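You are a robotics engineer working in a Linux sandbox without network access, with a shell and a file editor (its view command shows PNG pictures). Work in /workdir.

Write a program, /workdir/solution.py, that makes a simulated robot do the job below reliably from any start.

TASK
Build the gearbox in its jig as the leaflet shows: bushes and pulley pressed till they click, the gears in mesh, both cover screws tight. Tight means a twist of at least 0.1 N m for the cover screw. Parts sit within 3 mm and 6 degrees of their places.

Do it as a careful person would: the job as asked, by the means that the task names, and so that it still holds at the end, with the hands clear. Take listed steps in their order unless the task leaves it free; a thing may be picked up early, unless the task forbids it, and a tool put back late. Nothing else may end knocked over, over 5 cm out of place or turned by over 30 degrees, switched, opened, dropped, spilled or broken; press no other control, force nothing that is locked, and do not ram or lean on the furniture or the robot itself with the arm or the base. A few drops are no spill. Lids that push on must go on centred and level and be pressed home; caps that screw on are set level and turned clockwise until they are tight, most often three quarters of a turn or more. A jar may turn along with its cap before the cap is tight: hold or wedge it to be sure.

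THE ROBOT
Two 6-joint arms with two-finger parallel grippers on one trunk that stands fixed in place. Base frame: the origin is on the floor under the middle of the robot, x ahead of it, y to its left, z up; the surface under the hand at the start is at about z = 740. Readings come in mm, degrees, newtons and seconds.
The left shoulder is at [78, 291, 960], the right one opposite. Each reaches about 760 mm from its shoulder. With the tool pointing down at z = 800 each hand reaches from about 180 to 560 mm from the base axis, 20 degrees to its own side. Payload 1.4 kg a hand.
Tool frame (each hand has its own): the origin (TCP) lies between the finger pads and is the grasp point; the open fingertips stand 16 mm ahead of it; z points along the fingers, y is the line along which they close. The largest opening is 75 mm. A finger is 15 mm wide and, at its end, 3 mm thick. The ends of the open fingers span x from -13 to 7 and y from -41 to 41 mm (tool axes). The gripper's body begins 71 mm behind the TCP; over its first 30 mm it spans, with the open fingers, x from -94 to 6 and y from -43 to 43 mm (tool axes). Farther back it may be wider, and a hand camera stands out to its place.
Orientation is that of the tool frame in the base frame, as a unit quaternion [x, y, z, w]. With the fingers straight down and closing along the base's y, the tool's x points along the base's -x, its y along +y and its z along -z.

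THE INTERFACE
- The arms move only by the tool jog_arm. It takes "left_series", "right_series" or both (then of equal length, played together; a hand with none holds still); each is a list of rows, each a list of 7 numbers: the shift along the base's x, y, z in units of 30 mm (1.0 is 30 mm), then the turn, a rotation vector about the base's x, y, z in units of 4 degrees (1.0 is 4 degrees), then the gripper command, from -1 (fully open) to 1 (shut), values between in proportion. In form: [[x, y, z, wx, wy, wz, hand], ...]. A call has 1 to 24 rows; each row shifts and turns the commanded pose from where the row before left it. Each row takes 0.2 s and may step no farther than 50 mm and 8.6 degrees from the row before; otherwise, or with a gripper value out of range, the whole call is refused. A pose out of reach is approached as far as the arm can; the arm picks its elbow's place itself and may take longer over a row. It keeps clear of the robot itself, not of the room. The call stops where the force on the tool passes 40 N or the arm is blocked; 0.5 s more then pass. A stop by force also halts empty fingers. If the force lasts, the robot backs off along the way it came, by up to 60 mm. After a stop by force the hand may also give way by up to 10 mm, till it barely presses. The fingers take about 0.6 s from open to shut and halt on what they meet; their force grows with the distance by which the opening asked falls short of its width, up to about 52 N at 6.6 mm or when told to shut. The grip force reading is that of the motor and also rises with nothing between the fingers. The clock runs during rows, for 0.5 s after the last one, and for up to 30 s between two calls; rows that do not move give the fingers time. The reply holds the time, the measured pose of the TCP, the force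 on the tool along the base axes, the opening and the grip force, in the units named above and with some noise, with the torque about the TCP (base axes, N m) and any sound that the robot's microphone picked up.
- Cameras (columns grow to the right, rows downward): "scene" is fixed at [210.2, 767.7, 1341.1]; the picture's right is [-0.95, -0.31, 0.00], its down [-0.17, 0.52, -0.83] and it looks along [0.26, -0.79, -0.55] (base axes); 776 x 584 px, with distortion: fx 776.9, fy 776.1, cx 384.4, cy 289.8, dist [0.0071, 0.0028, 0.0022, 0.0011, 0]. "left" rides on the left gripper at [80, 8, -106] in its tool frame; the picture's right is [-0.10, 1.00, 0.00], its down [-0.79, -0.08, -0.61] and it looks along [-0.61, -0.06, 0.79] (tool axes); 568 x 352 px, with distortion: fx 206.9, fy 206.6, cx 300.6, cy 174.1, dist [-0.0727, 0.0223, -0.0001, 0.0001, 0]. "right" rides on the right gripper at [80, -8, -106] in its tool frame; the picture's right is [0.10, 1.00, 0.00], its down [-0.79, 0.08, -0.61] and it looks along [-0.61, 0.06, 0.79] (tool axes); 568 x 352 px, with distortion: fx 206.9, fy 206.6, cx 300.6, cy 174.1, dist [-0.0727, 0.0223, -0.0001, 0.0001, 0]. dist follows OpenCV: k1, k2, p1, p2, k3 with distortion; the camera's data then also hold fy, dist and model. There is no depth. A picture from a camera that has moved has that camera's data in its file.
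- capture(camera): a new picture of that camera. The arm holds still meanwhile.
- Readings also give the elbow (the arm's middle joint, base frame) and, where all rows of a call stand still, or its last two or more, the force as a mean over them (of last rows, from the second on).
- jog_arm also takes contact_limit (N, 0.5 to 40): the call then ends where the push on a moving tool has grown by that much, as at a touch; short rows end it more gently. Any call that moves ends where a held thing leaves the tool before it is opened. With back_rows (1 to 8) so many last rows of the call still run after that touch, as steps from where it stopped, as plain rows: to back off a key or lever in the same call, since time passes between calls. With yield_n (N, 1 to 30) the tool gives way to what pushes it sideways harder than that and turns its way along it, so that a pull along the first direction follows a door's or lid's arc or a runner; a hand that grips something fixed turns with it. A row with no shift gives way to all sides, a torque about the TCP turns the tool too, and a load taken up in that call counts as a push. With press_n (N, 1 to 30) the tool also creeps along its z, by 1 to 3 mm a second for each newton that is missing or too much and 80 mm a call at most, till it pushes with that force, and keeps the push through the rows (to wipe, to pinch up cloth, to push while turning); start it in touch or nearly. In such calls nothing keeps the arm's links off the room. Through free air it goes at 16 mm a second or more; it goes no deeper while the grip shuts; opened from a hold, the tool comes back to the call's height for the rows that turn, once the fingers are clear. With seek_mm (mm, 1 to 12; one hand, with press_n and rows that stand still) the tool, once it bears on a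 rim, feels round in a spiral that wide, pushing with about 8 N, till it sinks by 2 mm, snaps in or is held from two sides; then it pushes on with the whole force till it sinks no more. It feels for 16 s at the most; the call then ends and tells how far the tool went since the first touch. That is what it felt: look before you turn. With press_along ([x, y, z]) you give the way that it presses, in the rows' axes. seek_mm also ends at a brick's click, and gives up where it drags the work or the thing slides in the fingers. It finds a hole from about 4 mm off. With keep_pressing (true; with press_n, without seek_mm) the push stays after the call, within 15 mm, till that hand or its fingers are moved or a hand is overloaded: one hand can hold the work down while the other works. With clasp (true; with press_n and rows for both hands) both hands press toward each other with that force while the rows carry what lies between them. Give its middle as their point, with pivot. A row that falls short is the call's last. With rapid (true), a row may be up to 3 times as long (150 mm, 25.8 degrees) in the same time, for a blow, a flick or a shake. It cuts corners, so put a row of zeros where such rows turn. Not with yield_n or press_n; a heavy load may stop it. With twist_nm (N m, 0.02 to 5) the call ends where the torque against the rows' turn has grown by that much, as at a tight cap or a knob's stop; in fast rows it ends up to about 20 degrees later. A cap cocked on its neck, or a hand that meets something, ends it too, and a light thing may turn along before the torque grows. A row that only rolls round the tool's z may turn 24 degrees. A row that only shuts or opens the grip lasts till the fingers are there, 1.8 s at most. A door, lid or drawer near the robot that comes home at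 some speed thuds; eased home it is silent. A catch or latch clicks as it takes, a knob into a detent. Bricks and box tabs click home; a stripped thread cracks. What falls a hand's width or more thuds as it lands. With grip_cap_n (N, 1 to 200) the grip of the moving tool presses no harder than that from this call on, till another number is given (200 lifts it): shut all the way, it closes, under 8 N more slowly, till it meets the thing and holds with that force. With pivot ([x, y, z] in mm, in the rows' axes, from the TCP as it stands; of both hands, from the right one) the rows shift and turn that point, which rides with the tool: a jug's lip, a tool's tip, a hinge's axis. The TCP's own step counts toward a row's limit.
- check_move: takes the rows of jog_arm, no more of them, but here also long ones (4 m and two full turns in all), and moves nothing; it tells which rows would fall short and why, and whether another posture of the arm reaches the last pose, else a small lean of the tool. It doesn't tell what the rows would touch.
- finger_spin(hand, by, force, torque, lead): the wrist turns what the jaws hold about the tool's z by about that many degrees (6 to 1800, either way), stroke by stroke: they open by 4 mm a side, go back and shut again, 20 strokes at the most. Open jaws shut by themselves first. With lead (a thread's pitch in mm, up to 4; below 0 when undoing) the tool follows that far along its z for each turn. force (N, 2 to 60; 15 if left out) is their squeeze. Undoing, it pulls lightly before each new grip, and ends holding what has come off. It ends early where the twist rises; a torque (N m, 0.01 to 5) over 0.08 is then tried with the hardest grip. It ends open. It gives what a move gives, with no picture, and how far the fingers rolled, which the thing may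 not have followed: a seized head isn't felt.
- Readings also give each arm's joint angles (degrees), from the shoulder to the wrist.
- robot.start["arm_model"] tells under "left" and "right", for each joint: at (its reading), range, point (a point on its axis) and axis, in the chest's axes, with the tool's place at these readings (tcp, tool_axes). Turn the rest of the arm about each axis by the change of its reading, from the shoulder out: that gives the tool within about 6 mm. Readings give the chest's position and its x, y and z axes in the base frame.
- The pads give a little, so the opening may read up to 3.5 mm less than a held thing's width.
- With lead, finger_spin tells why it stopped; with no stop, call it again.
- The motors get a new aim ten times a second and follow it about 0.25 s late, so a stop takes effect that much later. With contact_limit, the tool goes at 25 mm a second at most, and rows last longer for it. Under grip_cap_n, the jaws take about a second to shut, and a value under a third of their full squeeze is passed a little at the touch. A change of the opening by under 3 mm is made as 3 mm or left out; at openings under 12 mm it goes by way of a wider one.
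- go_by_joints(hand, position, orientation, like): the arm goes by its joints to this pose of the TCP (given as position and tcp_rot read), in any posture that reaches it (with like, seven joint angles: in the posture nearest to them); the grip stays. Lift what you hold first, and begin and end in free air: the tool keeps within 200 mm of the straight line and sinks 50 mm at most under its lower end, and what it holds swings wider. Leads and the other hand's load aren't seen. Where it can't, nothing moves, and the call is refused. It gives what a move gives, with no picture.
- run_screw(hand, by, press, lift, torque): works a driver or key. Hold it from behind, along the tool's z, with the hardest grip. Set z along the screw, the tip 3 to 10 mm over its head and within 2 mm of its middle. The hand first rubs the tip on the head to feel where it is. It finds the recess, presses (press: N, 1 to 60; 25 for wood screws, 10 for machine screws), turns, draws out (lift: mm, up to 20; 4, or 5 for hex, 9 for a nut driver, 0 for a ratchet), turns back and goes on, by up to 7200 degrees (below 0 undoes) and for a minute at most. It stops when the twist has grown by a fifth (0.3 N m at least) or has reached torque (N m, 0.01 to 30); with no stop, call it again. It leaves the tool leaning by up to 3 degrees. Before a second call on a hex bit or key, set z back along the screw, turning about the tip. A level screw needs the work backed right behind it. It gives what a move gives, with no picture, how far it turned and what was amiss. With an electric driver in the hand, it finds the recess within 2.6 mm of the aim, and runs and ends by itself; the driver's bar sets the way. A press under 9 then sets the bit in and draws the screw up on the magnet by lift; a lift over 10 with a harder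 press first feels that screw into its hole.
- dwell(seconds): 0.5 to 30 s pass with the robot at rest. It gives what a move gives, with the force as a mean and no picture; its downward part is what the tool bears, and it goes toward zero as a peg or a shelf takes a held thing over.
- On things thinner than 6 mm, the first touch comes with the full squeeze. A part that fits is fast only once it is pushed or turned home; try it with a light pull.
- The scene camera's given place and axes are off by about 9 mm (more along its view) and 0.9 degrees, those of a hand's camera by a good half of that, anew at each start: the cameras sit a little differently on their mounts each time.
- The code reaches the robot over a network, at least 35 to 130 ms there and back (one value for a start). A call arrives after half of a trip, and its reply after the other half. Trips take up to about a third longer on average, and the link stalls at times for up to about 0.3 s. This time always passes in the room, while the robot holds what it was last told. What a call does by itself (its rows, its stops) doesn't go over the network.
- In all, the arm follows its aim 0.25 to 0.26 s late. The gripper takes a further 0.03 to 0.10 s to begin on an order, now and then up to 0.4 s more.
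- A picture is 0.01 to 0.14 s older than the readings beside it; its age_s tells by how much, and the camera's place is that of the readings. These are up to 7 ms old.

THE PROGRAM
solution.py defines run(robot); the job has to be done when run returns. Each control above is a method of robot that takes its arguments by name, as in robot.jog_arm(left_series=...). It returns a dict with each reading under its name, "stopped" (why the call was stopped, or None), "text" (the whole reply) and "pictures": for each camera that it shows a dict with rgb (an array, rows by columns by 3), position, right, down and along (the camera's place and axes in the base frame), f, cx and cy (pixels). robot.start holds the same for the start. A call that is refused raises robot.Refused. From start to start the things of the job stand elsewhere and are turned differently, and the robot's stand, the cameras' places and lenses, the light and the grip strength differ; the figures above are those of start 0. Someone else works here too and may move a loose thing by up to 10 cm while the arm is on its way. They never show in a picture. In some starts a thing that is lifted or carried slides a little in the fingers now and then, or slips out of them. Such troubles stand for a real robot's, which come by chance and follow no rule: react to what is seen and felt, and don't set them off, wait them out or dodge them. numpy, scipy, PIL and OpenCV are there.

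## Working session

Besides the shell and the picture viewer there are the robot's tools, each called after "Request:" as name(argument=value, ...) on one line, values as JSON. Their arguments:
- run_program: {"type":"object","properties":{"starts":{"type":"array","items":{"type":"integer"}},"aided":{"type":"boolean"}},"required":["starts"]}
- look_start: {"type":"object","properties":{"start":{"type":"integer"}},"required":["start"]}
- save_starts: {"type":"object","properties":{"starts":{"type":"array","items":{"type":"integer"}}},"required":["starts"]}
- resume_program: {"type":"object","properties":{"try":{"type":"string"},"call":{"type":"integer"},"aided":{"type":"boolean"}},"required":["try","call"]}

Start 0 reads:
time_s: 0.0
left_position: [295.1, 159.2, 1012.4]
left_tcp_rot: [0.001, 1.0, 0.0, 0.004]
left_force: [0.8, 0.2, 0.1]
left_ft_torque: [0.02, -0.04, 0.03]
left_opening: 75.0
left_grasp_force: 0.0
left_joint angles: [26.9, 8.9, 0.0, 87.5, 83.2, 90.2, 26.8]
left_elbow: [114.1, 273.0, 1221.1]
right_position: [299.2, -147.8, 1011.9]
right_tcp_rot: [0.0, 1.0, 0.003, 0.0]
right_force: [0.5, -0.2, 0.3]
right_ft_torque: [0.0, 0.02, 0.0]
right_opening: 75.0
right_grasp_force: 0.0
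right_joint angles: [28.0, 11.1, 0.0, 85.1, 83.6, 89.6, 28.1]
right_elbow: [122.1, -267.0, 1219.1]
chest position: [0.1, -0.0, 960.0]
chest axes: [[1.0, 0.0, 0.0], [0.0, 1.0, 0.0], [0.0, 0.0, 1.0]]
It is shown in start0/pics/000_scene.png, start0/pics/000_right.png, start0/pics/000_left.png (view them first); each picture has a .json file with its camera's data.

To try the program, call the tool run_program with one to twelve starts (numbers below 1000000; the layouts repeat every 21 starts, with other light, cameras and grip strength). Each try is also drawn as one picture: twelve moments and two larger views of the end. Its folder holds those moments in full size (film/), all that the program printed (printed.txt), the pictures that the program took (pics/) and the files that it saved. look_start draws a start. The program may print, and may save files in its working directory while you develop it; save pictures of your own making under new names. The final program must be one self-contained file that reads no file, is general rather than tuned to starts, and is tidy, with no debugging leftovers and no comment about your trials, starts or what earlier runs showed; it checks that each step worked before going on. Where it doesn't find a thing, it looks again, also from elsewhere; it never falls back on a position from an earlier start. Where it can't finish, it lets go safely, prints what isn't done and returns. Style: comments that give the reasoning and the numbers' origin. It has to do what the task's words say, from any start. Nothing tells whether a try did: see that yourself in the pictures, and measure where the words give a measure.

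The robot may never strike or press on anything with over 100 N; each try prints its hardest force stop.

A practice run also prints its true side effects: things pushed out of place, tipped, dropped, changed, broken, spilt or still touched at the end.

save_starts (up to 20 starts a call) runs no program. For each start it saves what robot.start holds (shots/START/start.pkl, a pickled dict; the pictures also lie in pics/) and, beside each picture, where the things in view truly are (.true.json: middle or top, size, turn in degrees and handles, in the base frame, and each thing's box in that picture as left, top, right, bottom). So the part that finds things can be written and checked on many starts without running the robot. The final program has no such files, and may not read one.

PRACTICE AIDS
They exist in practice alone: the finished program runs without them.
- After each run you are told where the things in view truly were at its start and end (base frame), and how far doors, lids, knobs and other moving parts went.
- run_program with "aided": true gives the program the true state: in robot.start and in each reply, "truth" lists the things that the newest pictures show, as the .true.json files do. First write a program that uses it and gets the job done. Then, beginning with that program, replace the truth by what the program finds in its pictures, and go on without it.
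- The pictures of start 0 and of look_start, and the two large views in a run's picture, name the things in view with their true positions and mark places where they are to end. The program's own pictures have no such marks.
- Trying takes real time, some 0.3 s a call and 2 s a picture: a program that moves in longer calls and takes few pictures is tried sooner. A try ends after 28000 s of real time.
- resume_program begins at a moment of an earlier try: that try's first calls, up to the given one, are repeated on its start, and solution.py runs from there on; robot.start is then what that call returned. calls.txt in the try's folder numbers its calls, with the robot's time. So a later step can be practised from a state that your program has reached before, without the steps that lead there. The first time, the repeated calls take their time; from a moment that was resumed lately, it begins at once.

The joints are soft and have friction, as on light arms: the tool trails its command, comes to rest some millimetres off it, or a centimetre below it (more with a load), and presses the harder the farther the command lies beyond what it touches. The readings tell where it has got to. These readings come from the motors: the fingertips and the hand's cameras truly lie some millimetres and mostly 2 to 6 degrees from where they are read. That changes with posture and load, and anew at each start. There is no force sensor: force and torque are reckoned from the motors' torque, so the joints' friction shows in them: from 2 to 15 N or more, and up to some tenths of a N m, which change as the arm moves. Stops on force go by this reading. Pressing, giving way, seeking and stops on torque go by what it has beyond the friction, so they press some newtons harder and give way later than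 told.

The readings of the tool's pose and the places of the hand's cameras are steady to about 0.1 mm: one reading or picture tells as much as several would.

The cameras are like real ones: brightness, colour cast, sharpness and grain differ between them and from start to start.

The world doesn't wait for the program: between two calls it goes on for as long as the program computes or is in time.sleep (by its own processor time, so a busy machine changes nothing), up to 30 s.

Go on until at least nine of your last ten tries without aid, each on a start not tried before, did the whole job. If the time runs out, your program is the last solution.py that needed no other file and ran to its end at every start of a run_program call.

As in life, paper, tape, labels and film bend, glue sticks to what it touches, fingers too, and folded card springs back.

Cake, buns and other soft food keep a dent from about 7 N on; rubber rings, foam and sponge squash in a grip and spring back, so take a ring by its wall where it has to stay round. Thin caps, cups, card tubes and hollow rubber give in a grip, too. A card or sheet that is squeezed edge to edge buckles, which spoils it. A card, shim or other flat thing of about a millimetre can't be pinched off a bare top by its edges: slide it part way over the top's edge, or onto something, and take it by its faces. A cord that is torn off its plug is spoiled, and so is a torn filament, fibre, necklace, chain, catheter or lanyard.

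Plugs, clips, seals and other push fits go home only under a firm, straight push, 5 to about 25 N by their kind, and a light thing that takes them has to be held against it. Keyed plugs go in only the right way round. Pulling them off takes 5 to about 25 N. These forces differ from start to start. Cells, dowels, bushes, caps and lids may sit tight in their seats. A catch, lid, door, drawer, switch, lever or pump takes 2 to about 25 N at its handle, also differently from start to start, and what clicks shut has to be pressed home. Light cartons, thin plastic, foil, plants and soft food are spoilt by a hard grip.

```bash
cd /workdir; ls -laR . | head -60; cat start0/pics/*.json; nproc; free -g
```

```text
.:
total 16
drwxr-xr-x  4 agent agent 4096 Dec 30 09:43 .
drwxr-xr-x 22 root  root  4096 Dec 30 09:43 ..
drwxr-xr-x  2 agent agent 4096 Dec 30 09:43 pics
drwxr-xr-x  3 agent agent 4096 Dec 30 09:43 start0

./pics:
total 8
drwxr-xr-x 2 agent agent 4096 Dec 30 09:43 .
drwxr-xr-x 4 agent agent 4096 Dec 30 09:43 ..

./start0:
total 12
drwxr-xr-x 3 agent agent 4096 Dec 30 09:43 .
drwxr-xr-x 4 agent agent 4096 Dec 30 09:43 ..
drwxr-xr-x 2 agent agent 4096 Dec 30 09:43 pics

./start0/pics:
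total 1120
drwxr-xr-x 2 agent agent   4096 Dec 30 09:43 .
drwxr-xr-x 3 agent agent   4096 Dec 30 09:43 ..
-rw-r--r-- 1 agent agent    276 Jan  1  1970 000_left.json
-rw-r--r-- 1 agent agent 302687 Jan  1  1970 000_left.png
-rw-r--r-- 1 agent agent    275 Jan  1  1970 000_right.json
-rw-r--r-- 1 agent agent 259699 Jan  1  1970 000_right.png
-rw-r--r-- 1 agent agent    273 Jan  1  1970 000_scene.json
-rw-r--r-- 1 agent agent 557177 Jan  1  1970 000_scene.png
{"position": [215.0, 167.2, 1118.1], "right": [0.1012, 0.9948, 0.0003], "down": [0.7817, -0.0797, 0.6185], "along": [0.6154, -0.0624, -0.7858], "f": 206.9, "cx": 300.6, "cy": 174.1, "fy": 206.6, "dist": [-0.0727, 0.0223, -0.0001, 0.0001, 0], "model": "radial", "age_s": 0.028}{"position": [220.4, -157.2, 1117.9], "right": [-0.0952, 0.9955, 0.0074], "down": [0.787, 0.0707, 0.6129], "along": [0.6096, 0.0642, -0.7901], "f": 206.9, "cx": 300.6, "cy": 174.1, "fy": 206.6, "dist": [-0.0727, 0.0223, -0.0001, 0.0001, 0], "model": "radial", "age_s": 0.024}{"position": [210.2, 767.7, 1341.1], "right": [-0.9493, -0.3143, 0.0], "down": [-0.173, 0.5226, -0.8348], "along": [0.2624, -0.7925, -0.5505], "f": 776.9, "cx": 384.4, "cy": 289.8, "fy": 776.1, "dist": [0.0071, 0.0028, 0.0022, 0.0011, 0], "model": "radial", "age_s": 0.039}2
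               total        used        free      shared  buff/cache   available
Mem:               3           0           3           0           0           3
Swap:              0           0           0
```

View /workdir/start0/pics/000_scene.png

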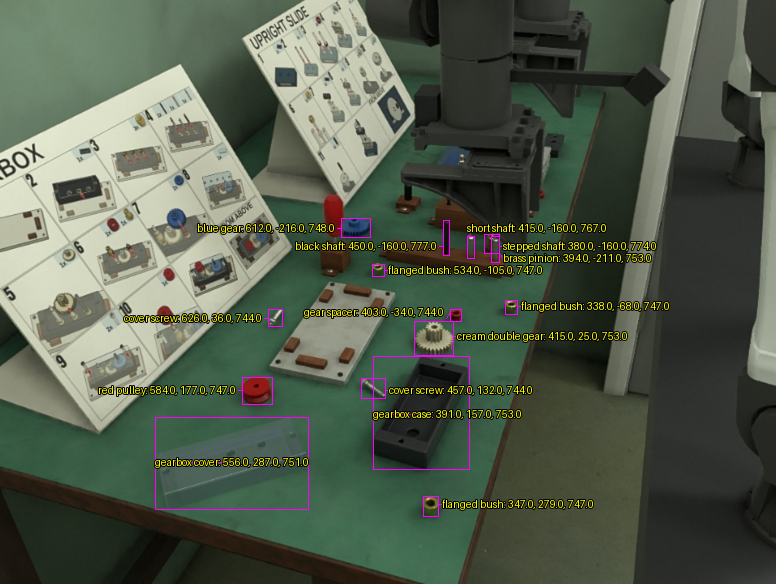

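View /workdir/start0/pics/000_right.png

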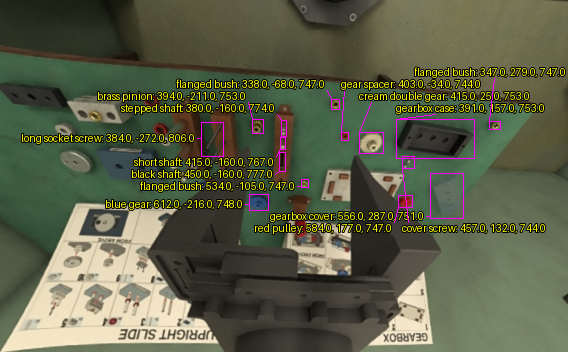

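View /workdir/start0/pics/000_left.png

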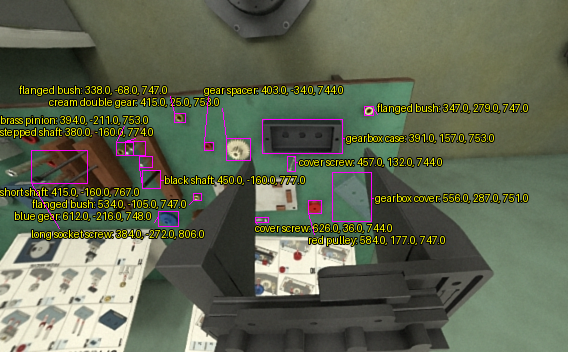

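Request:
save_starts(starts=[0,1,2,3,4,5,6,7,8,9,10,11,12,13,14,15,16,17,18,19])

```text
shots/0: start.pkl, pics/000_scene.true.json, pics/000_right.true.json, pics/000_left.true.json
shots/1: start.pkl, pics/000_scene.true.json, pics/000_right.true.json, pics/000_left.true.json
shots/2: start.pkl, pics/000_scene.true.json, pics/000_right.true.json, pics/000_left.true.json
shots/3: start.pkl, pics/000_scene.true.json, pics/000_right.true.json, pics/000_left.true.json
shots/4: start.pkl, pics/000_scene.true.json, pics/000_right.true.json, pics/000_left.true.json
shots/5: start.pkl, pics/000_scene.true.json, pics/000_right.true.json, pics/000_left.true.json
shots/6: start.pkl, pics/000_scene.true.json, pics/000_right.true.json, pics/000_left.true.json
shots/7: start.pkl, pics/000_scene.true.json, pics/000_right.true.json, pics/000_left.true.json
shots/8: start.pkl, pics/000_scene.true.json, pics/000_right.true.json, pics/000_left.true.json
shots/9: start.pkl, pics/000_scene.true.json, pics/000_right.true.json, pics/000_left.true.json
shots/10: start.pkl, pics/000_scene.true.json, pics/000_right.true.json, pics/000_left.true.json
shots/11: start.pkl, pics/000_scene.true.json, pics/000_right.true.json, pics/000_left.true.json
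shots/12: start.pkl, pics/000_scene.true.json, pics/000_right.true.json, pics/000_left.true.json
shots/13: start.pkl, pics/000_scene.true.json, pics/000_right.true.json, pics/000_left.true.json
shots/14: start.pkl, pics/000_scene.true.json, pics/000_right.true.json, pics/000_left.true.json
shots/15: start.pkl, pics/000_scene.true.json, pics/000_right.true.json, pics/000_left.true.json
shots/16: start.pkl, pics/000_scene.true.json, pics/000_right.true.json, pics/000_left.true.json
shots/17: start.pkl, pics/000_scene.true.json, pics/000_right.true.json, pics/000_left.true.json
shots/18: start.pkl, pics/000_scene.true.json, pics/000_right.true.json, pics/000_left.true.json
shots/19: start.pkl, pics/000_scene.true.json, pics/000_right.true.json, pics/000_left.true.json
```

```bash
cd /workdir; ls -R shots | head -40; python3 -c "import cv2,scipy,numpy,PIL,sys;print(cv2.__version__,scipy.__version__,numpy.__version__,PIL.__version__,sys.version)"; pip list 2>/dev/null
```

```text
shots:
0
1
10
11
12
13
14
15
16
17
18
19
2
3
4
5
6
7
8
9

shots/0:
pics
start.pkl

shots/0/pics:
000_left.json
000_left.png
000_left.true.json
000_right.json
000_right.png
000_right.true.json
000_scene.json
000_scene.png
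000_scene.true.json

shots/1:
pics
start.pkl
4.12.0 1.16.1 2.3.5 12.3.0 3.13.15 (main, Aug  5 2026, 12:25:43) [GCC 15.3.0]
```

```bash
cd /workdir; cat shots/0/pics/000_scene.true.json; echo; cat shots/0/pics/000_right.true.json; echo; python3 -c "
import pickle
d=pickle.load(open('shots/0/start.pkl','rb'))
for k,v in d.items():
    if k=='pictures':
        for c,p in v.items(): print(c,{a:(b if a!='rgb' else b.shape) for a,b in p.items()})
    else: print(k,v)
"
```

```text
{"time_s": 0.0, "things": [{"name": "gearbox case", "centre": [391.0, 157.0, 753.0], "size": [144.0, 59.0, 26.0], "yaw": -94.0, "tilt": 0, "foot_top_z": [740.0, 766.0], "box": [373, 356, 469, 469]}, {"name": "stepped shaft", "centre": [380.0, -160.0, 774.0], "size": [8.0, 8.0, 60.0], "yaw": -90.0, "tilt": 0, "foot_top_z": [744.0, 804.0], "box": [491, 236, 499, 262]}, {"name": "short shaft", "centre": [415.0, -160.0, 767.0], "size": [8.0, 8.0, 46.0], "yaw": -90.0, "tilt": 0, "foot_top_z": [744.0, 790.0], "box": [467, 236, 474, 258]}, {"name": "black shaft", "centre": [450.0, -160.0, 777.0], "size": [8.0, 8.0, 66.0], "yaw": -90.0, "tilt": 0, "foot_top_z": [744.0, 810.0], "box": [443, 220, 449, 255]}, {"name": "brass pinion", "centre": [394.0, -211.0, 753.0], "size": [21.0, 21.0, 26.0], "yaw": 7.0, "tilt": 0, "foot_top_z": [740.0, 766.0], "box": [484, 234, 499, 253]}, {"name": "cream double gear", "centre": [415.0, 25.0, 753.0], "size": [48.0, 48.0, 26.0], "yaw": 174.0, "tilt": 0, "foot_top_z": [740.0, 766.0], "box": [414, 321, 453, 355]}, {"name": "gear spacer", "centre": [403.0, -34.0, 744.0], "size": [14.0, 13.0, 9.0], "yaw": 98.0, "tilt": 0, "foot_top_z": [740.0, 749.0], "box": [450, 309, 461, 321]}, {"name": "blue gear", "centre": [612.0, -216.0, 748.0], "size": [48.0, 48.0, 17.0], "yaw": -130.0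, "tilt": 0, "foot_top_z": [740.0, 757.0], "box": [341, 218, 370, 237]}, {"name": "gearbox cover", "centre": [556.0, 287.0, 751.0], "size": [144.0, 59.0, 23.0], "yaw": 40.0, "tilt": 0, "foot_top_z": [740.0, 763.0], "box": [155, 417, 308, 509]}, {"name": "flanged bush", "centre": [338.0, -68.0, 747.0], "size": [15.0, 14.0, 14.0], "yaw": -143.0, "tilt": 0, "foot_top_z": [740.0, 754.0], "box": [505, 300, 517, 314]}, {"name": "flanged bush", "centre": [347.0, 279.0, 747.0], "size": [15.0, 14.0, 14.0], "yaw": 52.0, "tilt": 0, "foot_top_z": [740.0, 754.0], "box": [423, 496, 438, 516]}, {"name": "flanged bush", "centre": [534.0, -105.0, 747.0], "size": [15.0, 14.0, 14.0], "yaw": -109.0, "tilt": 0, "foot_top_z": [740.0, 754.0], "box": [372, 264, 384, 276]}, {"name": "cover screw", "centre": [457.0, 132.0, 744.0], "size": [11.0, 11.0, 33.0], "yaw": 156.0, "tilt": 84, "foot_top_z": [737.0, 751.0], "box": [361, 378, 385, 398]}, {"name": "cover screw", "centre": [626.0, 36.0, 744.0], "size": [11.0, 11.0, 33.0], "yaw": -154.0, "tilt": 84, "foot_top_z": [736.0, 752.0], "box": [268, 309, 282, 326]}, {"name": "red pulley", "centre": [584.0, 177.0, 747.0], "size": [32.0, 32.0, 14.0], "yaw": 82.0, "tilt": 0, "foot_top_z": [740.0, 754.0], "box": [242, 377, 272, 404]}, {"name": "long socket screw", "centre": [384.0, -272.0, 806.0], "size": [10.0, 10.0, 124.0], "yaw": -90.0, "tilt": 2, "foot_top_z": [744.0, 868.0]}]}
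{"time_s": 0.0, "things": [{"name": "gearbox case", "centre": [391.0, 157.0, 753.0], "size": [144.0, 59.0, 26.0], "yaw": -94.0, "tilt": 0, "foot_top_z": [740.0, 766.0], "box": [396, 119, 474, 158]}, {"name": "stepped shaft", "centre": [380.0, -160.0, 774.0], "size": [8.0, 8.0, 60.0], "yaw": -90.0, "tilt": 0, "foot_top_z": [744.0, 804.0], "box": [281, 120, 286, 136]}, {"name": "short shaft", "centre": [415.0, -160.0, 767.0], "size": [8.0, 8.0, 46.0], "yaw": -90.0, "tilt": 0, "foot_top_z": [744.0, 790.0], "box": [280, 137, 285, 149]}, {"name": "black shaft", "centre": [450.0, -160.0, 777.0], "size": [8.0, 8.0, 66.0], "yaw": -90.0, "tilt": 0, "foot_top_z": [744.0, 810.0], "box": [279, 152, 285, 171]}, {"name": "brass pinion", "centre": [394.0, -211.0, 753.0], "size": [21.0, 21.0, 26.0], "yaw": 7.0, "tilt": 0, "foot_top_z": [740.0, 766.0], "box": [252, 119, 263, 133]}, {"name": "cream double gear", "centre": [415.0, 25.0, 753.0], "size": [48.0, 48.0, 26.0], "yaw": 174.0, "tilt": 0, "foot_top_z": [740.0, 766.0], "box": [359, 132, 383, 153]}, {"name": "gear spacer", "centre": [403.0, -34.0, 744.0], "size": [14.0, 13.0, 9.0], "yaw": 98.0, "tilt": 0, "foot_top_z": [740.0, 749.0], "box": [341, 132, 348, 140]}, {"name": "blue gear", "centre": [612.0, -216.0, 748.0], "size": [48.0, 48.0, 17.0], "yaw": -130.0, "tilt": 0, "foot_top_z": [740.0, 757.0], "box": [249, 194, 268, 210]}, {"name": "gearbox cover", "centre": [556.0, 287.0, 751.0], "size": [144.0, 59.0, 23.0], "yaw": 40.0, "tilt": 0, "foot_top_z": [740.0, 763.0], "box": [430, 173, 463, 218]}, {"name": "flanged bush", "centre": [338.0, -68.0, 747.0], "size": [15.0, 14.0, 14.0], "yaw": -143.0, "tilt": 0, "foot_top_z": [740.0, 754.0], "box": [331, 99, 339, 109]}, {"name": "flanged bush", "centre": [347.0, 279.0, 747.0], "size": [15.0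, 14.0, 14.0], "yaw": 52.0, "tilt": 0, "foot_top_z": [740.0, 754.0], "box": [489, 121, 500, 129]}, {"name": "flanged bush", "centre": [534.0, -105.0, 747.0], "size": [15.0, 14.0, 14.0], "yaw": -109.0, "tilt": 0, "foot_top_z": [740.0, 754.0], "box": [301, 179, 308, 187]}, {"name": "cover screw", "centre": [457.0, 132.0, 744.0], "size": [11.0, 11.0, 33.0], "yaw": 156.0, "tilt": 84, "foot_top_z": [737.0, 751.0], "box": [402, 156, 414, 168]}, {"name": "cover screw", "centre": [626.0, 36.0, 744.0], "size": [11.0, 11.0, 33.0], "yaw": -154.0, "tilt": 84, "foot_top_z": [736.0, 752.0]}, {"name": "red pulley", "centre": [584.0, 177.0, 747.0], "size": [32.0, 32.0, 14.0], "yaw": 82.0, "tilt": 0, "foot_top_z": [740.0, 754.0], "box": [398, 195, 412, 207]}, {"name": "long socket screw", "centre": [384.0, -272.0, 806.0], "size": [10.0, 10.0, 124.0], "yaw": -90.0, "tilt": 2, "foot_top_z": [744.0, 868.0], "box": [201, 122, 223, 156]}]}
stopped None
text time_s: 0.0
left_position: [295.1, 159.2, 1012.4]
left_tcp_rot: [0.001, 1.0, 0.0, 0.004]
left_force: [0.8, 0.2, 0.1]
left_ft_torque: [0.02, -0.04, 0.03]
left_opening: 75.0
left_grasp_force: 0.0
left_joint angles: [26.9, 8.9, 0.0, 87.5, 83.2, 90.2, 26.8]
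left_elbow: [114.1, 273.0, 1221.1]
right_position: [299.2, -147.8, 1011.9]
right_tcp_rot: [0.0, 1.0, 0.003, 0.0]
right_force: [0.5, -0.2, 0.3]
right_ft_torque: [0.0, 0.02, 0.0]
right_opening: 75.0
right_grasp_force: 0.0
right_joint angles: [28.0, 11.1, 0.0, 85.1, 83.6, 89.6, 28.1]
right_elbow: [122.1, -267.0, 1219.1]
chest position: [0.1, -0.0, 960.0]
chest axes: [[1.0, 0.0, 0.0], [0.0, 1.0, 0.0], [0.0, 0.0, 1.0]]
time_s 0.0
left_position [295.1, 159.2, 1012.4]
left_tcp_rot [0.001, 1.0, 0.0, 0.004]
left_force [0.8, 0.2, 0.1]
left_ft_torque [0.02, -0.04, 0.03]
left_opening 75.0
left_grasp_force 0.0
left_joint angles [26.9, 8.9, 0.0, 87.5, 83.2, 90.2, 26.8]
left_elbow [114.1, 273.0, 1221.1]
right_position [299.2, -147.8, 1011.9]
right_tcp_rot [0.0, 1.0, 0.003, 0.0]
right_force [0.5, -0.2, 0.3]
right_ft_torque [0.0, 0.02, 0.0]
right_opening 75.0
right_grasp_force 0.0
right_joint angles [28.0, 11.1, 0.0, 85.1, 83.6, 89.6, 28.1]
right_elbow [122.1, -267.0, 1219.1]
chest position [0.1, -0.0, 960.0]
chest axes [[1.0, 0.0, 0.0], [0.0, 1.0, 0.0], [0.0, 0.0, 1.0]]
scene {'position': array([ 210.2,  767.7, 1341.1]), 'right': array([-0.9493, -0.3143,  0.    ]), 'down': array([-0.173 ,  0.5226, -0.8348]), 'along': array([ 0.2624, -0.7925, -0.5505]), 'f': 776.9, 'cx': 384.4, 'cy': 289.8, 'fy': 776.1, 'dist': array([0.0071, 0.0028, 0.0022, 0.0011, 0.    ]), 'model': 'radial', 'age_s': 0.039, 'rgb': (584, 776, 3)}
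right {'position': array([ 220.4, -157.2, 1117.9]), 'right': array([-0.0952,  0.9955,  0.0074]), 'down': array([0.787 , 0.0707, 0.6129]), 'along': array([ 0.6096,  0.0642, -0.7901]), 'f': 206.9, 'cx': 300.6, 'cy': 174.1, 'fy': 206.6, 'dist': array([-0.0727,  0.0223, -0.0001,  0.0001,  0.    ]), 'model': 'radial', 'age_s': 0.024, 'rgb': (352, 568, 3)}
left {'position': array([ 215. ,  167.2, 1118.1]), 'right': array([1.012e-01, 9.948e-01, 3.000e-04]), 'down': array([ 0.7817, -0.0797,  0.6185]), 'along': array([ 0.6154, -0.0624, -0.7858]), 'f': 206.9, 'cx': 300.6, 'cy': 174.1, 'fy': 206.6, 'dist': array([-0.0727,  0.0223, -0.0001,  0.0001,  0.    ]), 'model': 'radial', 'age_s': 0.028, 'rgb': (352, 568, 3)}
arm_model {'left': {'at': [26.87, 8.88, 0.0, 87.52, 83.19, 90.16, 26.76], 'range': [[-148.0, 173.0], [-88.0, 118.0], [0.0, 0.0], [2.0, 175.0], [-88.0, 88.0], [2.0, 178.0], [-118.0, 118.0]], 'point': [[60.0, 300.0, -40.9], [77.8, 290.9, 0.0], [77.8, 290.9, 0.0], [114.2, 272.5, 260.8], [337.3, 159.4, 293.2], [373.1, 141.4, 219.4], [338.1, 159.2, 183.9]], 'axis': [[0.0, 0.0, -1.0], [0.452, 0.892, 0.0], [0.0, 0.0, 0.0], [0.452, 0.892, 0.0], [0.452, 0.892, 0.0], [0.892, -0.452, 0.0071], [-0.0076, 0.0008, 1.0]], 'slides': [False, False, False, False, False, False, False], 'tcp': [295.1, 159.2, 52.5], 'tool_axes': [[-1.0, 0.0019, -0.0076], [0.0019, 1.0, -0.0008], [0.0076, -0.0008, -1.0]]}, 'right': {'at': [28.04, 11.09, 0.0, 85.14, 83.6, 89.63, 28.07], 'range': [[-148.0, 173.0], [-88.0, 118.0], [0.0, 0.0], [2.0, 175.0], [-88.0, 88.0], [2.0, 178.0], [-118.0, 118.0]], 'point': [[60.0, -300.0, -40.9], [77.6, -290.6, 0.0], [77.6, -290.6, 0.0], [122.5, -266.7, 259.1], [343.2, -149.2, 292.1], [378.3, -130.5, 218.2], [343.4, -148.8, 182.8]], 'axis': [[0.0, 0.0, 1.0], [-0.47, 0.8826, 0.0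], [0.0, 0.0, 0.0], [-0.47, 0.8826, 0.0], [-0.47, 0.8826, 0.0], [-0.8826, -0.47, -0.0029], [-0.0005, 0.007, -1.0]], 'slides': [False, False, False, False, False, False, False], 'tcp': [299.3, -147.9, 51.8], 'tool_axes': [[-1.0, 0.0006, 0.0005], [0.0006, 1.0, 0.007], [-0.0005, 0.007, -1.0]]}}
```

View /workdir/shots/0/pics/000_scene.png

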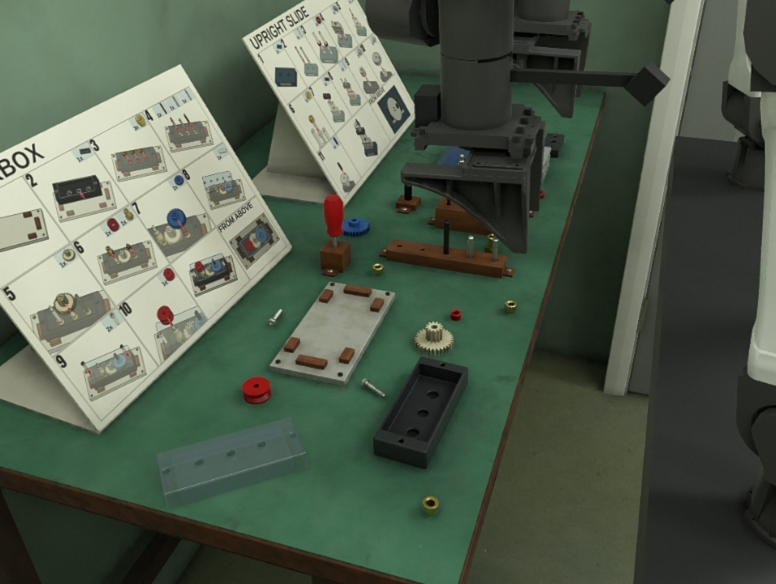

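Request:
save_starts(starts=[20,21,22,23,24,25,26,27,28,29,30,31,32,33,34,35,36,37,38,39])

```text
shots/20: start.pkl, pics/000_scene.true.json, pics/000_right.true.json, pics/000_left.true.json
shots/21: start.pkl, pics/000_scene.true.json, pics/000_right.true.json, pics/000_left.true.json
shots/22: start.pkl, pics/000_scene.true.json, pics/000_right.true.json, pics/000_left.true.json
shots/23: start.pkl, pics/000_scene.true.json, pics/000_right.true.json, pics/000_left.true.json
shots/24: start.pkl, pics/000_scene.true.json, pics/000_right.true.json, pics/000_left.true.json
shots/25: start.pkl, pics/000_scene.true.json, pics/000_right.true.json, pics/000_left.true.json
shots/26: start.pkl, pics/000_scene.true.json, pics/000_right.true.json, pics/000_left.true.json
shots/27: start.pkl, pics/000_scene.true.json, pics/000_right.true.json, pics/000_left.true.json
shots/28: start.pkl, pics/000_scene.true.json, pics/000_right.true.json, pics/000_left.true.json
shots/29: start.pkl, pics/000_scene.true.json, pics/000_right.true.json, pics/000_left.true.json
shots/30: start.pkl, pics/000_scene.true.json, pics/000_right.true.json, pics/000_left.true.json
shots/31: start.pkl, pics/000_scene.true.json, pics/000_right.true.json, pics/000_left.true.json
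shots/32: start.pkl, pics/000_scene.true.json, pics/000_right.true.json, pics/000_left.true.json
shots/33: start.pkl, pics/000_scene.true.json, pics/000_right.true.json, pics/000_left.true.json
shots/34: start.pkl, pics/000_scene.true.json, pics/000_right.true.json, pics/000_left.true.json
shots/35: start.pkl, pics/000_scene.true.json, pics/000_right.true.json, pics/000_left.true.json
shots/36: start.pkl, pics/000_scene.true.json, pics/000_right.true.json, pics/000_left.true.json
shots/37: start.pkl, pics/000_scene.true.json, pics/000_right.true.json, pics/000_left.true.json
shots/38: start.pkl, pics/000_scene.true.json, pics/000_right.true.json, pics/000_left.true.json
shots/39: start.pkl, pics/000_scene.true.json, pics/000_right.true.json, pics/000_left.true.json
```

```bash
cd /workdir; mkdir -p v; cat > mont.py <<'E'
import cv2,sys,numpy as np
def mont(files,out,cols,scale=1.0,labels=None,interp=cv2.INTER_AREA):
    ims=[cv2.imread(f) if isinstance(f,str) else f for f in files]
    ims=[cv2.resize(i,None,fx=scale,fy=scale,interpolation=interp) for i in ims]
    h=max(i.shape[0] for i in ims);w=max(i.shape[1] for i in ims)
    rows=(len(ims)+cols-1)//cols
    M=np.zeros((rows*h,cols*w,3),np.uint8)
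    for k,i in enumerate(ims):
        r,c=divmod(k,cols);M[r*h:r*h+i.shape[0],c*w:c*w+i.shape[1]]=i
        if labels: cv2.putText(M,str(labels[k]),(c*w+5,r*h+18),cv2.FONT_HERSHEY_SIMPLEX,0.55,(0,255,255),2)
    cv2.imwrite(out,M)
E
python3 -c "
from mont import *
for g in range(4):
    s=list(range(1+g*6,7+g*6))
    mont([f'shots/{i}/pics/000_scene.png' for i in s],f'v/sc{g}.png',3,0.8,s)
"
python3 - <<'E'
import json
for s in range(0,23):
    T={}
    for c in ['scene','left','right']:
        for t in json.load(open(f'/workdir/shots/{s}/pics/000_{c}.true.json'))['things']:
            T[(t['name'],tuple(t['centre']))]=t
    print(s,'; '.join(f"{k[0].replace('gearbox ','').replace('flanged ','')} {int(k[1][0])},{int(k[1][1])},{int(k[1][2])}"+(f" y{t['yaw']:.0f}" if 'gearbox' in k[0] else '') for k,t in sorted(T.items())))
E
```

```text
0 black shaft 450,-160,777; blue gear 612,-216,748; brass pinion 394,-211,753; cover screw 457,132,744; cover screw 626,36,744; cream double gear 415,25,753; bush 338,-68,747; bush 347,279,747; bush 534,-105,747; gear spacer 403,-34,744; case 391,157,753 y-94; cover 556,287,751 y40; long socket screw 384,-272,806; red pulley 584,177,747; short shaft 415,-160,767; stepped shaft 380,-160,774
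1 black shaft 500,-210,777; blue gear 633,-266,748; brass pinion 670,-70,753; cover screw 526,18,744; cover screw 537,-131,744; cream double gear 424,-41,753; bush 377,-278,747; bush 481,39,747; bush 504,-57,747; gear spacer 473,79,744; case 411,159,753 y-96; cover 567,183,751 y-102; guide column 435,-390,794; red pulley 655,160,747; short shaft 465,-210,767; stepped shaft 430,-210,774
2 black shaft 500,-210,777; blue gear 473,-137,748; brass pinion 391,-44,753; cover screw 386,-250,744; cover screw 507,-60,744; cream double gear 445,45,753; bush 383,195,747; bush 663,99,747; bush 709,-114,747; gear spacer 436,-51,744; case 448,194,753 y-90; cover 538,194,751 y-98; long socket screw 434,-322,806; red pulley 700,230,747; short shaft 465,-210,767; stepped shaft 430,-210,774
3 black shaft 450,-110,777; blue gear 338,30,748; brass pinion 428,127,753; cover screw 336,158,744; cover screw 550,-172,744; cream double gear 425,-6,753; bush 533,-41,747; bush 610,15,747; bush 633,137,747; gear spacer 450,-161,744; case 338,267,753 y-95; cover 475,293,751 y-162; red pulley 603,277,747; short shaft 415,-110,767; slide table 376,-440,761; stepped shaft 380,-110,774
4 black shaft 400,-110,777; blue gear 324,84,748; brass pinion 410,-45,753; cover screw 352,8,744; cover screw 400,63,744; cream double gear 429,230,753; bush 291,162,747; bush 340,-51,747; bush 480,-65,747; gear spacer 413,9,744; case 349,323,753 y-7; cover 574,335,751 y-13; red pulley 338,191,747; short shaft 365,-110,767; slide table 326,-440,761; stepped shaft 330,-110,774
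5 black shaft 400,-210,777; blue gear 570,63,748; blue hex key 426,-322,797; brass pinion 411,-154,753; cover screw 290,-124,744; cover screw 490,-157,744; cream double gear 325,-18,753; bush 357,-121,747; bush 366,234,747; bush 539,-267,747; gear spacer 300,55,744; case 299,173,753 y-99; cover 499,211,751 y-11; red pulley 568,-49,747; short shaft 365,-210,767; stepped shaft 330,-210,774
6 black shaft 400,-160,777; blue gear 310,-211,748; brass pinion 307,-102,753; cover screw 406,155,744; cover screw 446,-90,744; cream double gear 359,41,753; bush 284,319,747; bush 293,42,747; bush 569,91,747; gear spacer 595,-30,744; case 342,228,753 y-92; cover 428,265,751 y-88; long socket screw 334,-272,806; red pulley 526,198,747; short shaft 365,-160,767; stepped shaft 330,-160,774
7 black shaft 500,-260,777; blue gear 483,-109,748; brass pinion 711,-53,753; cover screw 453,-223,744; cover screw 500,-32,744; cream double gear 405,-107,753; bush 377,206,747; bush 410,-212,747; bush 463,215,747; gear spacer 376,97,744; case 446,117,753 y-89; cover 539,155,751 y-76; long socket screw 434,-372,806; red pulley 677,59,747; short shaft 465,-260,767; stepped shaft 430,-260,774
8 black shaft 400,-260,777; blue gear 564,-4,748; brass pinion 478,-212,753; cover screw 314,-220,744; cover screw 348,-315,744; cream double gear 339,-84,753; bush 357,-185,747; bush 413,-196,747; bush 565,89,747; gear spacer 389,-129,744; case 339,89,753 y-78; cover 434,143,751 y-92; long socket screw 334,-372,806; red pulley 503,97,747; short shaft 365,-260,767; stepped shaft 330,-260,774
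9 black shaft 450,-210,777; blue gear 438,-146,748; brass pinion 346,-169,753; cover screw 520,-286,744; cover screw 613,-93,744; cream double gear 428,-62,753; bush 342,93,747; bush 414,-269,747; bush 505,138,747; gear spacer 631,64,744; case 430,182,753 y-84; cover 560,214,751 y-19; guide column 385,-390,794; red pulley 542,-151,747; short shaft 415,-210,767; stepped shaft 380,-210,774
10 black shaft 500,-310,777; blue gear 548,96,748; brass pinion 682,-147,753; cover screw 402,-358,744; cover screw 457,-77,744; cream double gear 425,-181,753; bush 373,-10,747; bush 407,-239,747; bush 675,39,747; gear spacer 583,-262,744; case 460,49,753 y-82; cover 685,129,751 y-5; long socket screw 434,-422,806; red pulley 494,-184,747; short shaft 465,-310,767; stepped shaft 430,-310,774
11 black shaft 450,-210,777; blue gear 385,-273,748; brass pinion 449,-107,753; cover screw 535,-272,744; cover screw 661,-28,744; cream double gear 390,-37,753; bush 340,-129,747; bush 547,-141,747; bush 656,56,747; gear spacer 583,92,744; case 367,170,753 y-91; cover 550,223,751 y-5; long socket screw 384,-322,806; red pulley 652,135,747; short shaft 415,-210,767; stepped shaft 380,-210,774
12 black shaft 450,-160,777; blue gear 454,10,748; brass pinion 616,278,753; cover screw 349,-108,744; cover screw 426,-100,744; cream double gear 635,-9,753; bush 351,-26,747; bush 468,-68,747; bush 640,183,747; gear spacer 455,123,744; case 406,268,753 y-93; cover 493,251,751 y-89; long socket screw 384,-272,806; red pulley 333,160,747; short shaft 415,-160,767; stepped shaft 380,-160,774
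13 black shaft 450,-260,777; blue gear 410,-129,748; brass pinion 633,-308,753; cover screw 316,-239,744; cover screw 590,-263,744; cream double gear 420,0,753; bush 320,102,747; bush 355,16,747; bush 627,-23,747; gear spacer 338,-145,744; case 385,130,753 y-90; cover 508,148,751 y-2; long socket screw 384,-372,806; red pulley 628,61,747; short shaft 415,-260,767; stepped shaft 380,-260,774
14 black shaft 450,-310,777; blue gear 536,-251,748; brass pinion 427,-254,753; cover screw 449,-32,744; cover screw 605,-95,744; cream double gear 419,-176,753; bush 340,-238,747; bush 417,-123,747; bush 567,-387,747; gear spacer 327,-199,744; case 370,74,753 y80; cover 518,92,751 y-79; guide column 385,-490,794; red pulley 603,120,747; short shaft 415,-310,767; stepped shaft 380,-310,774
15 black shaft 450,-160,777; blue gear 532,-236,748; brass pinion 480,-114,753; cover screw 583,-172,744; cover screw 610,-238,744; cream double gear 538,190,753; bush 423,-84,747; bush 424,7,747; bush 617,234,747; gear spacer 371,-18,744; case 394,191,753 y-25; cover 507,293,751 y178; guide column 385,-340,794; red pulley 638,88,747; short shaft 415,-160,767; stepped shaft 380,-160,774
16 black shaft 500,-260,777; blue gear 488,-178,748; brass pinion 479,-91,753; cover screw 356,-132,742; cover screw 656,19,744; cream double gear 460,18,753; bush 424,-42,747; bush 544,-310,747; bush 703,-64,747; gear spacer 461,-326,744; case 429,146,753 y-93; cover 537,167,751 y-88; guide column 435,-440,794; red pulley 689,157,747; short shaft 465,-260,767; stepped shaft 430,-260,774
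17 black shaft 400,-260,777; blue gear 577,-47,748; brass pinion 342,-75,753; cover screw 470,-223,744; cover screw 547,-308,744; cream double gear 333,-164,753; bush 371,-337,747; bush 400,-299,747; bush 494,123,747; gear spacer 408,-171,744; case 314,151,753 y-90; cover 408,142,751 y-86; long socket screw 334,-372,806; red pulley 617,157,747; short shaft 365,-260,767; stepped shaft 330,-260,774
18 black shaft 500,-260,777; blue gear 662,-313,748; brass pinion 509,-57,753; cover screw 442,23,744; cover screw 490,-301,744; cream double gear 378,-19,753; bush 384,-323,747; bush 441,-154,747; bush 449,-210,747; gear spacer 484,-191,744; case 426,138,753 y105; cover 575,134,751 y86; long socket screw 434,-372,806; red pulley 447,-24,747; short shaft 465,-260,767; stepped shaft 430,-260,774
19 black shaft 400,-160,777; blue gear 350,-29,748; brass pinion 485,-100,753; cover screw 283,-62,744; cover screw 418,-108,744; cream double gear 371,53,753; bush 334,-97,747; bush 418,-67,747; bush 622,68,747; gear spacer 535,-71,744; case 374,175,753 y-87; cover 504,253,751 y-14; long socket screw 334,-272,806; red pulley 605,-19,747; short shaft 365,-160,767; stepped shaft 330,-160,774
20 black shaft 500,-210,777; blue gear 687,-79,748; brass pinion 409,249,753; cover screw 441,-156,744; cover screw 660,-299,744; cream double gear 491,-93,753; bush 384,-111,747; bush 436,-263,747; bush 704,-142,747; gear spacer 387,-251,744; case 468,135,753 y-78; cover 607,197,751 y120; guide column 435,-390,794; red pulley 558,-144,747; short shaft 465,-210,767; stepped shaft 430,-210,774
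21 black shaft 450,-160,777; blue gear 612,-216,748; brass pinion 394,-211,753; cover screw 457,132,744; cover screw 626,36,744; cream double gear 415,25,753; bush 338,-68,747; bush 347,279,747; bush 534,-105,747; gear spacer 403,-34,744; case 391,157,753 y-94; cover 556,287,751 y40; long socket screw 384,-272,806; red pulley 584,177,747; short shaft 415,-160,767; stepped shaft 380,-160,774
22 black shaft 500,-210,777; blue gear 633,-266,748; brass pinion 670,-70,753; cover screw 526,18,744; cover screw 537,-131,744; cream double gear 424,-41,753; bush 377,-278,747; bush 481,39,747; bush 504,-57,747; gear spacer 473,79,744; case 411,159,753 y-96; cover 567,183,751 y-102; guide column 435,-390,794; red pulley 655,160,747; short shaft 465,-210,767; stepped shaft 430,-210,774
```

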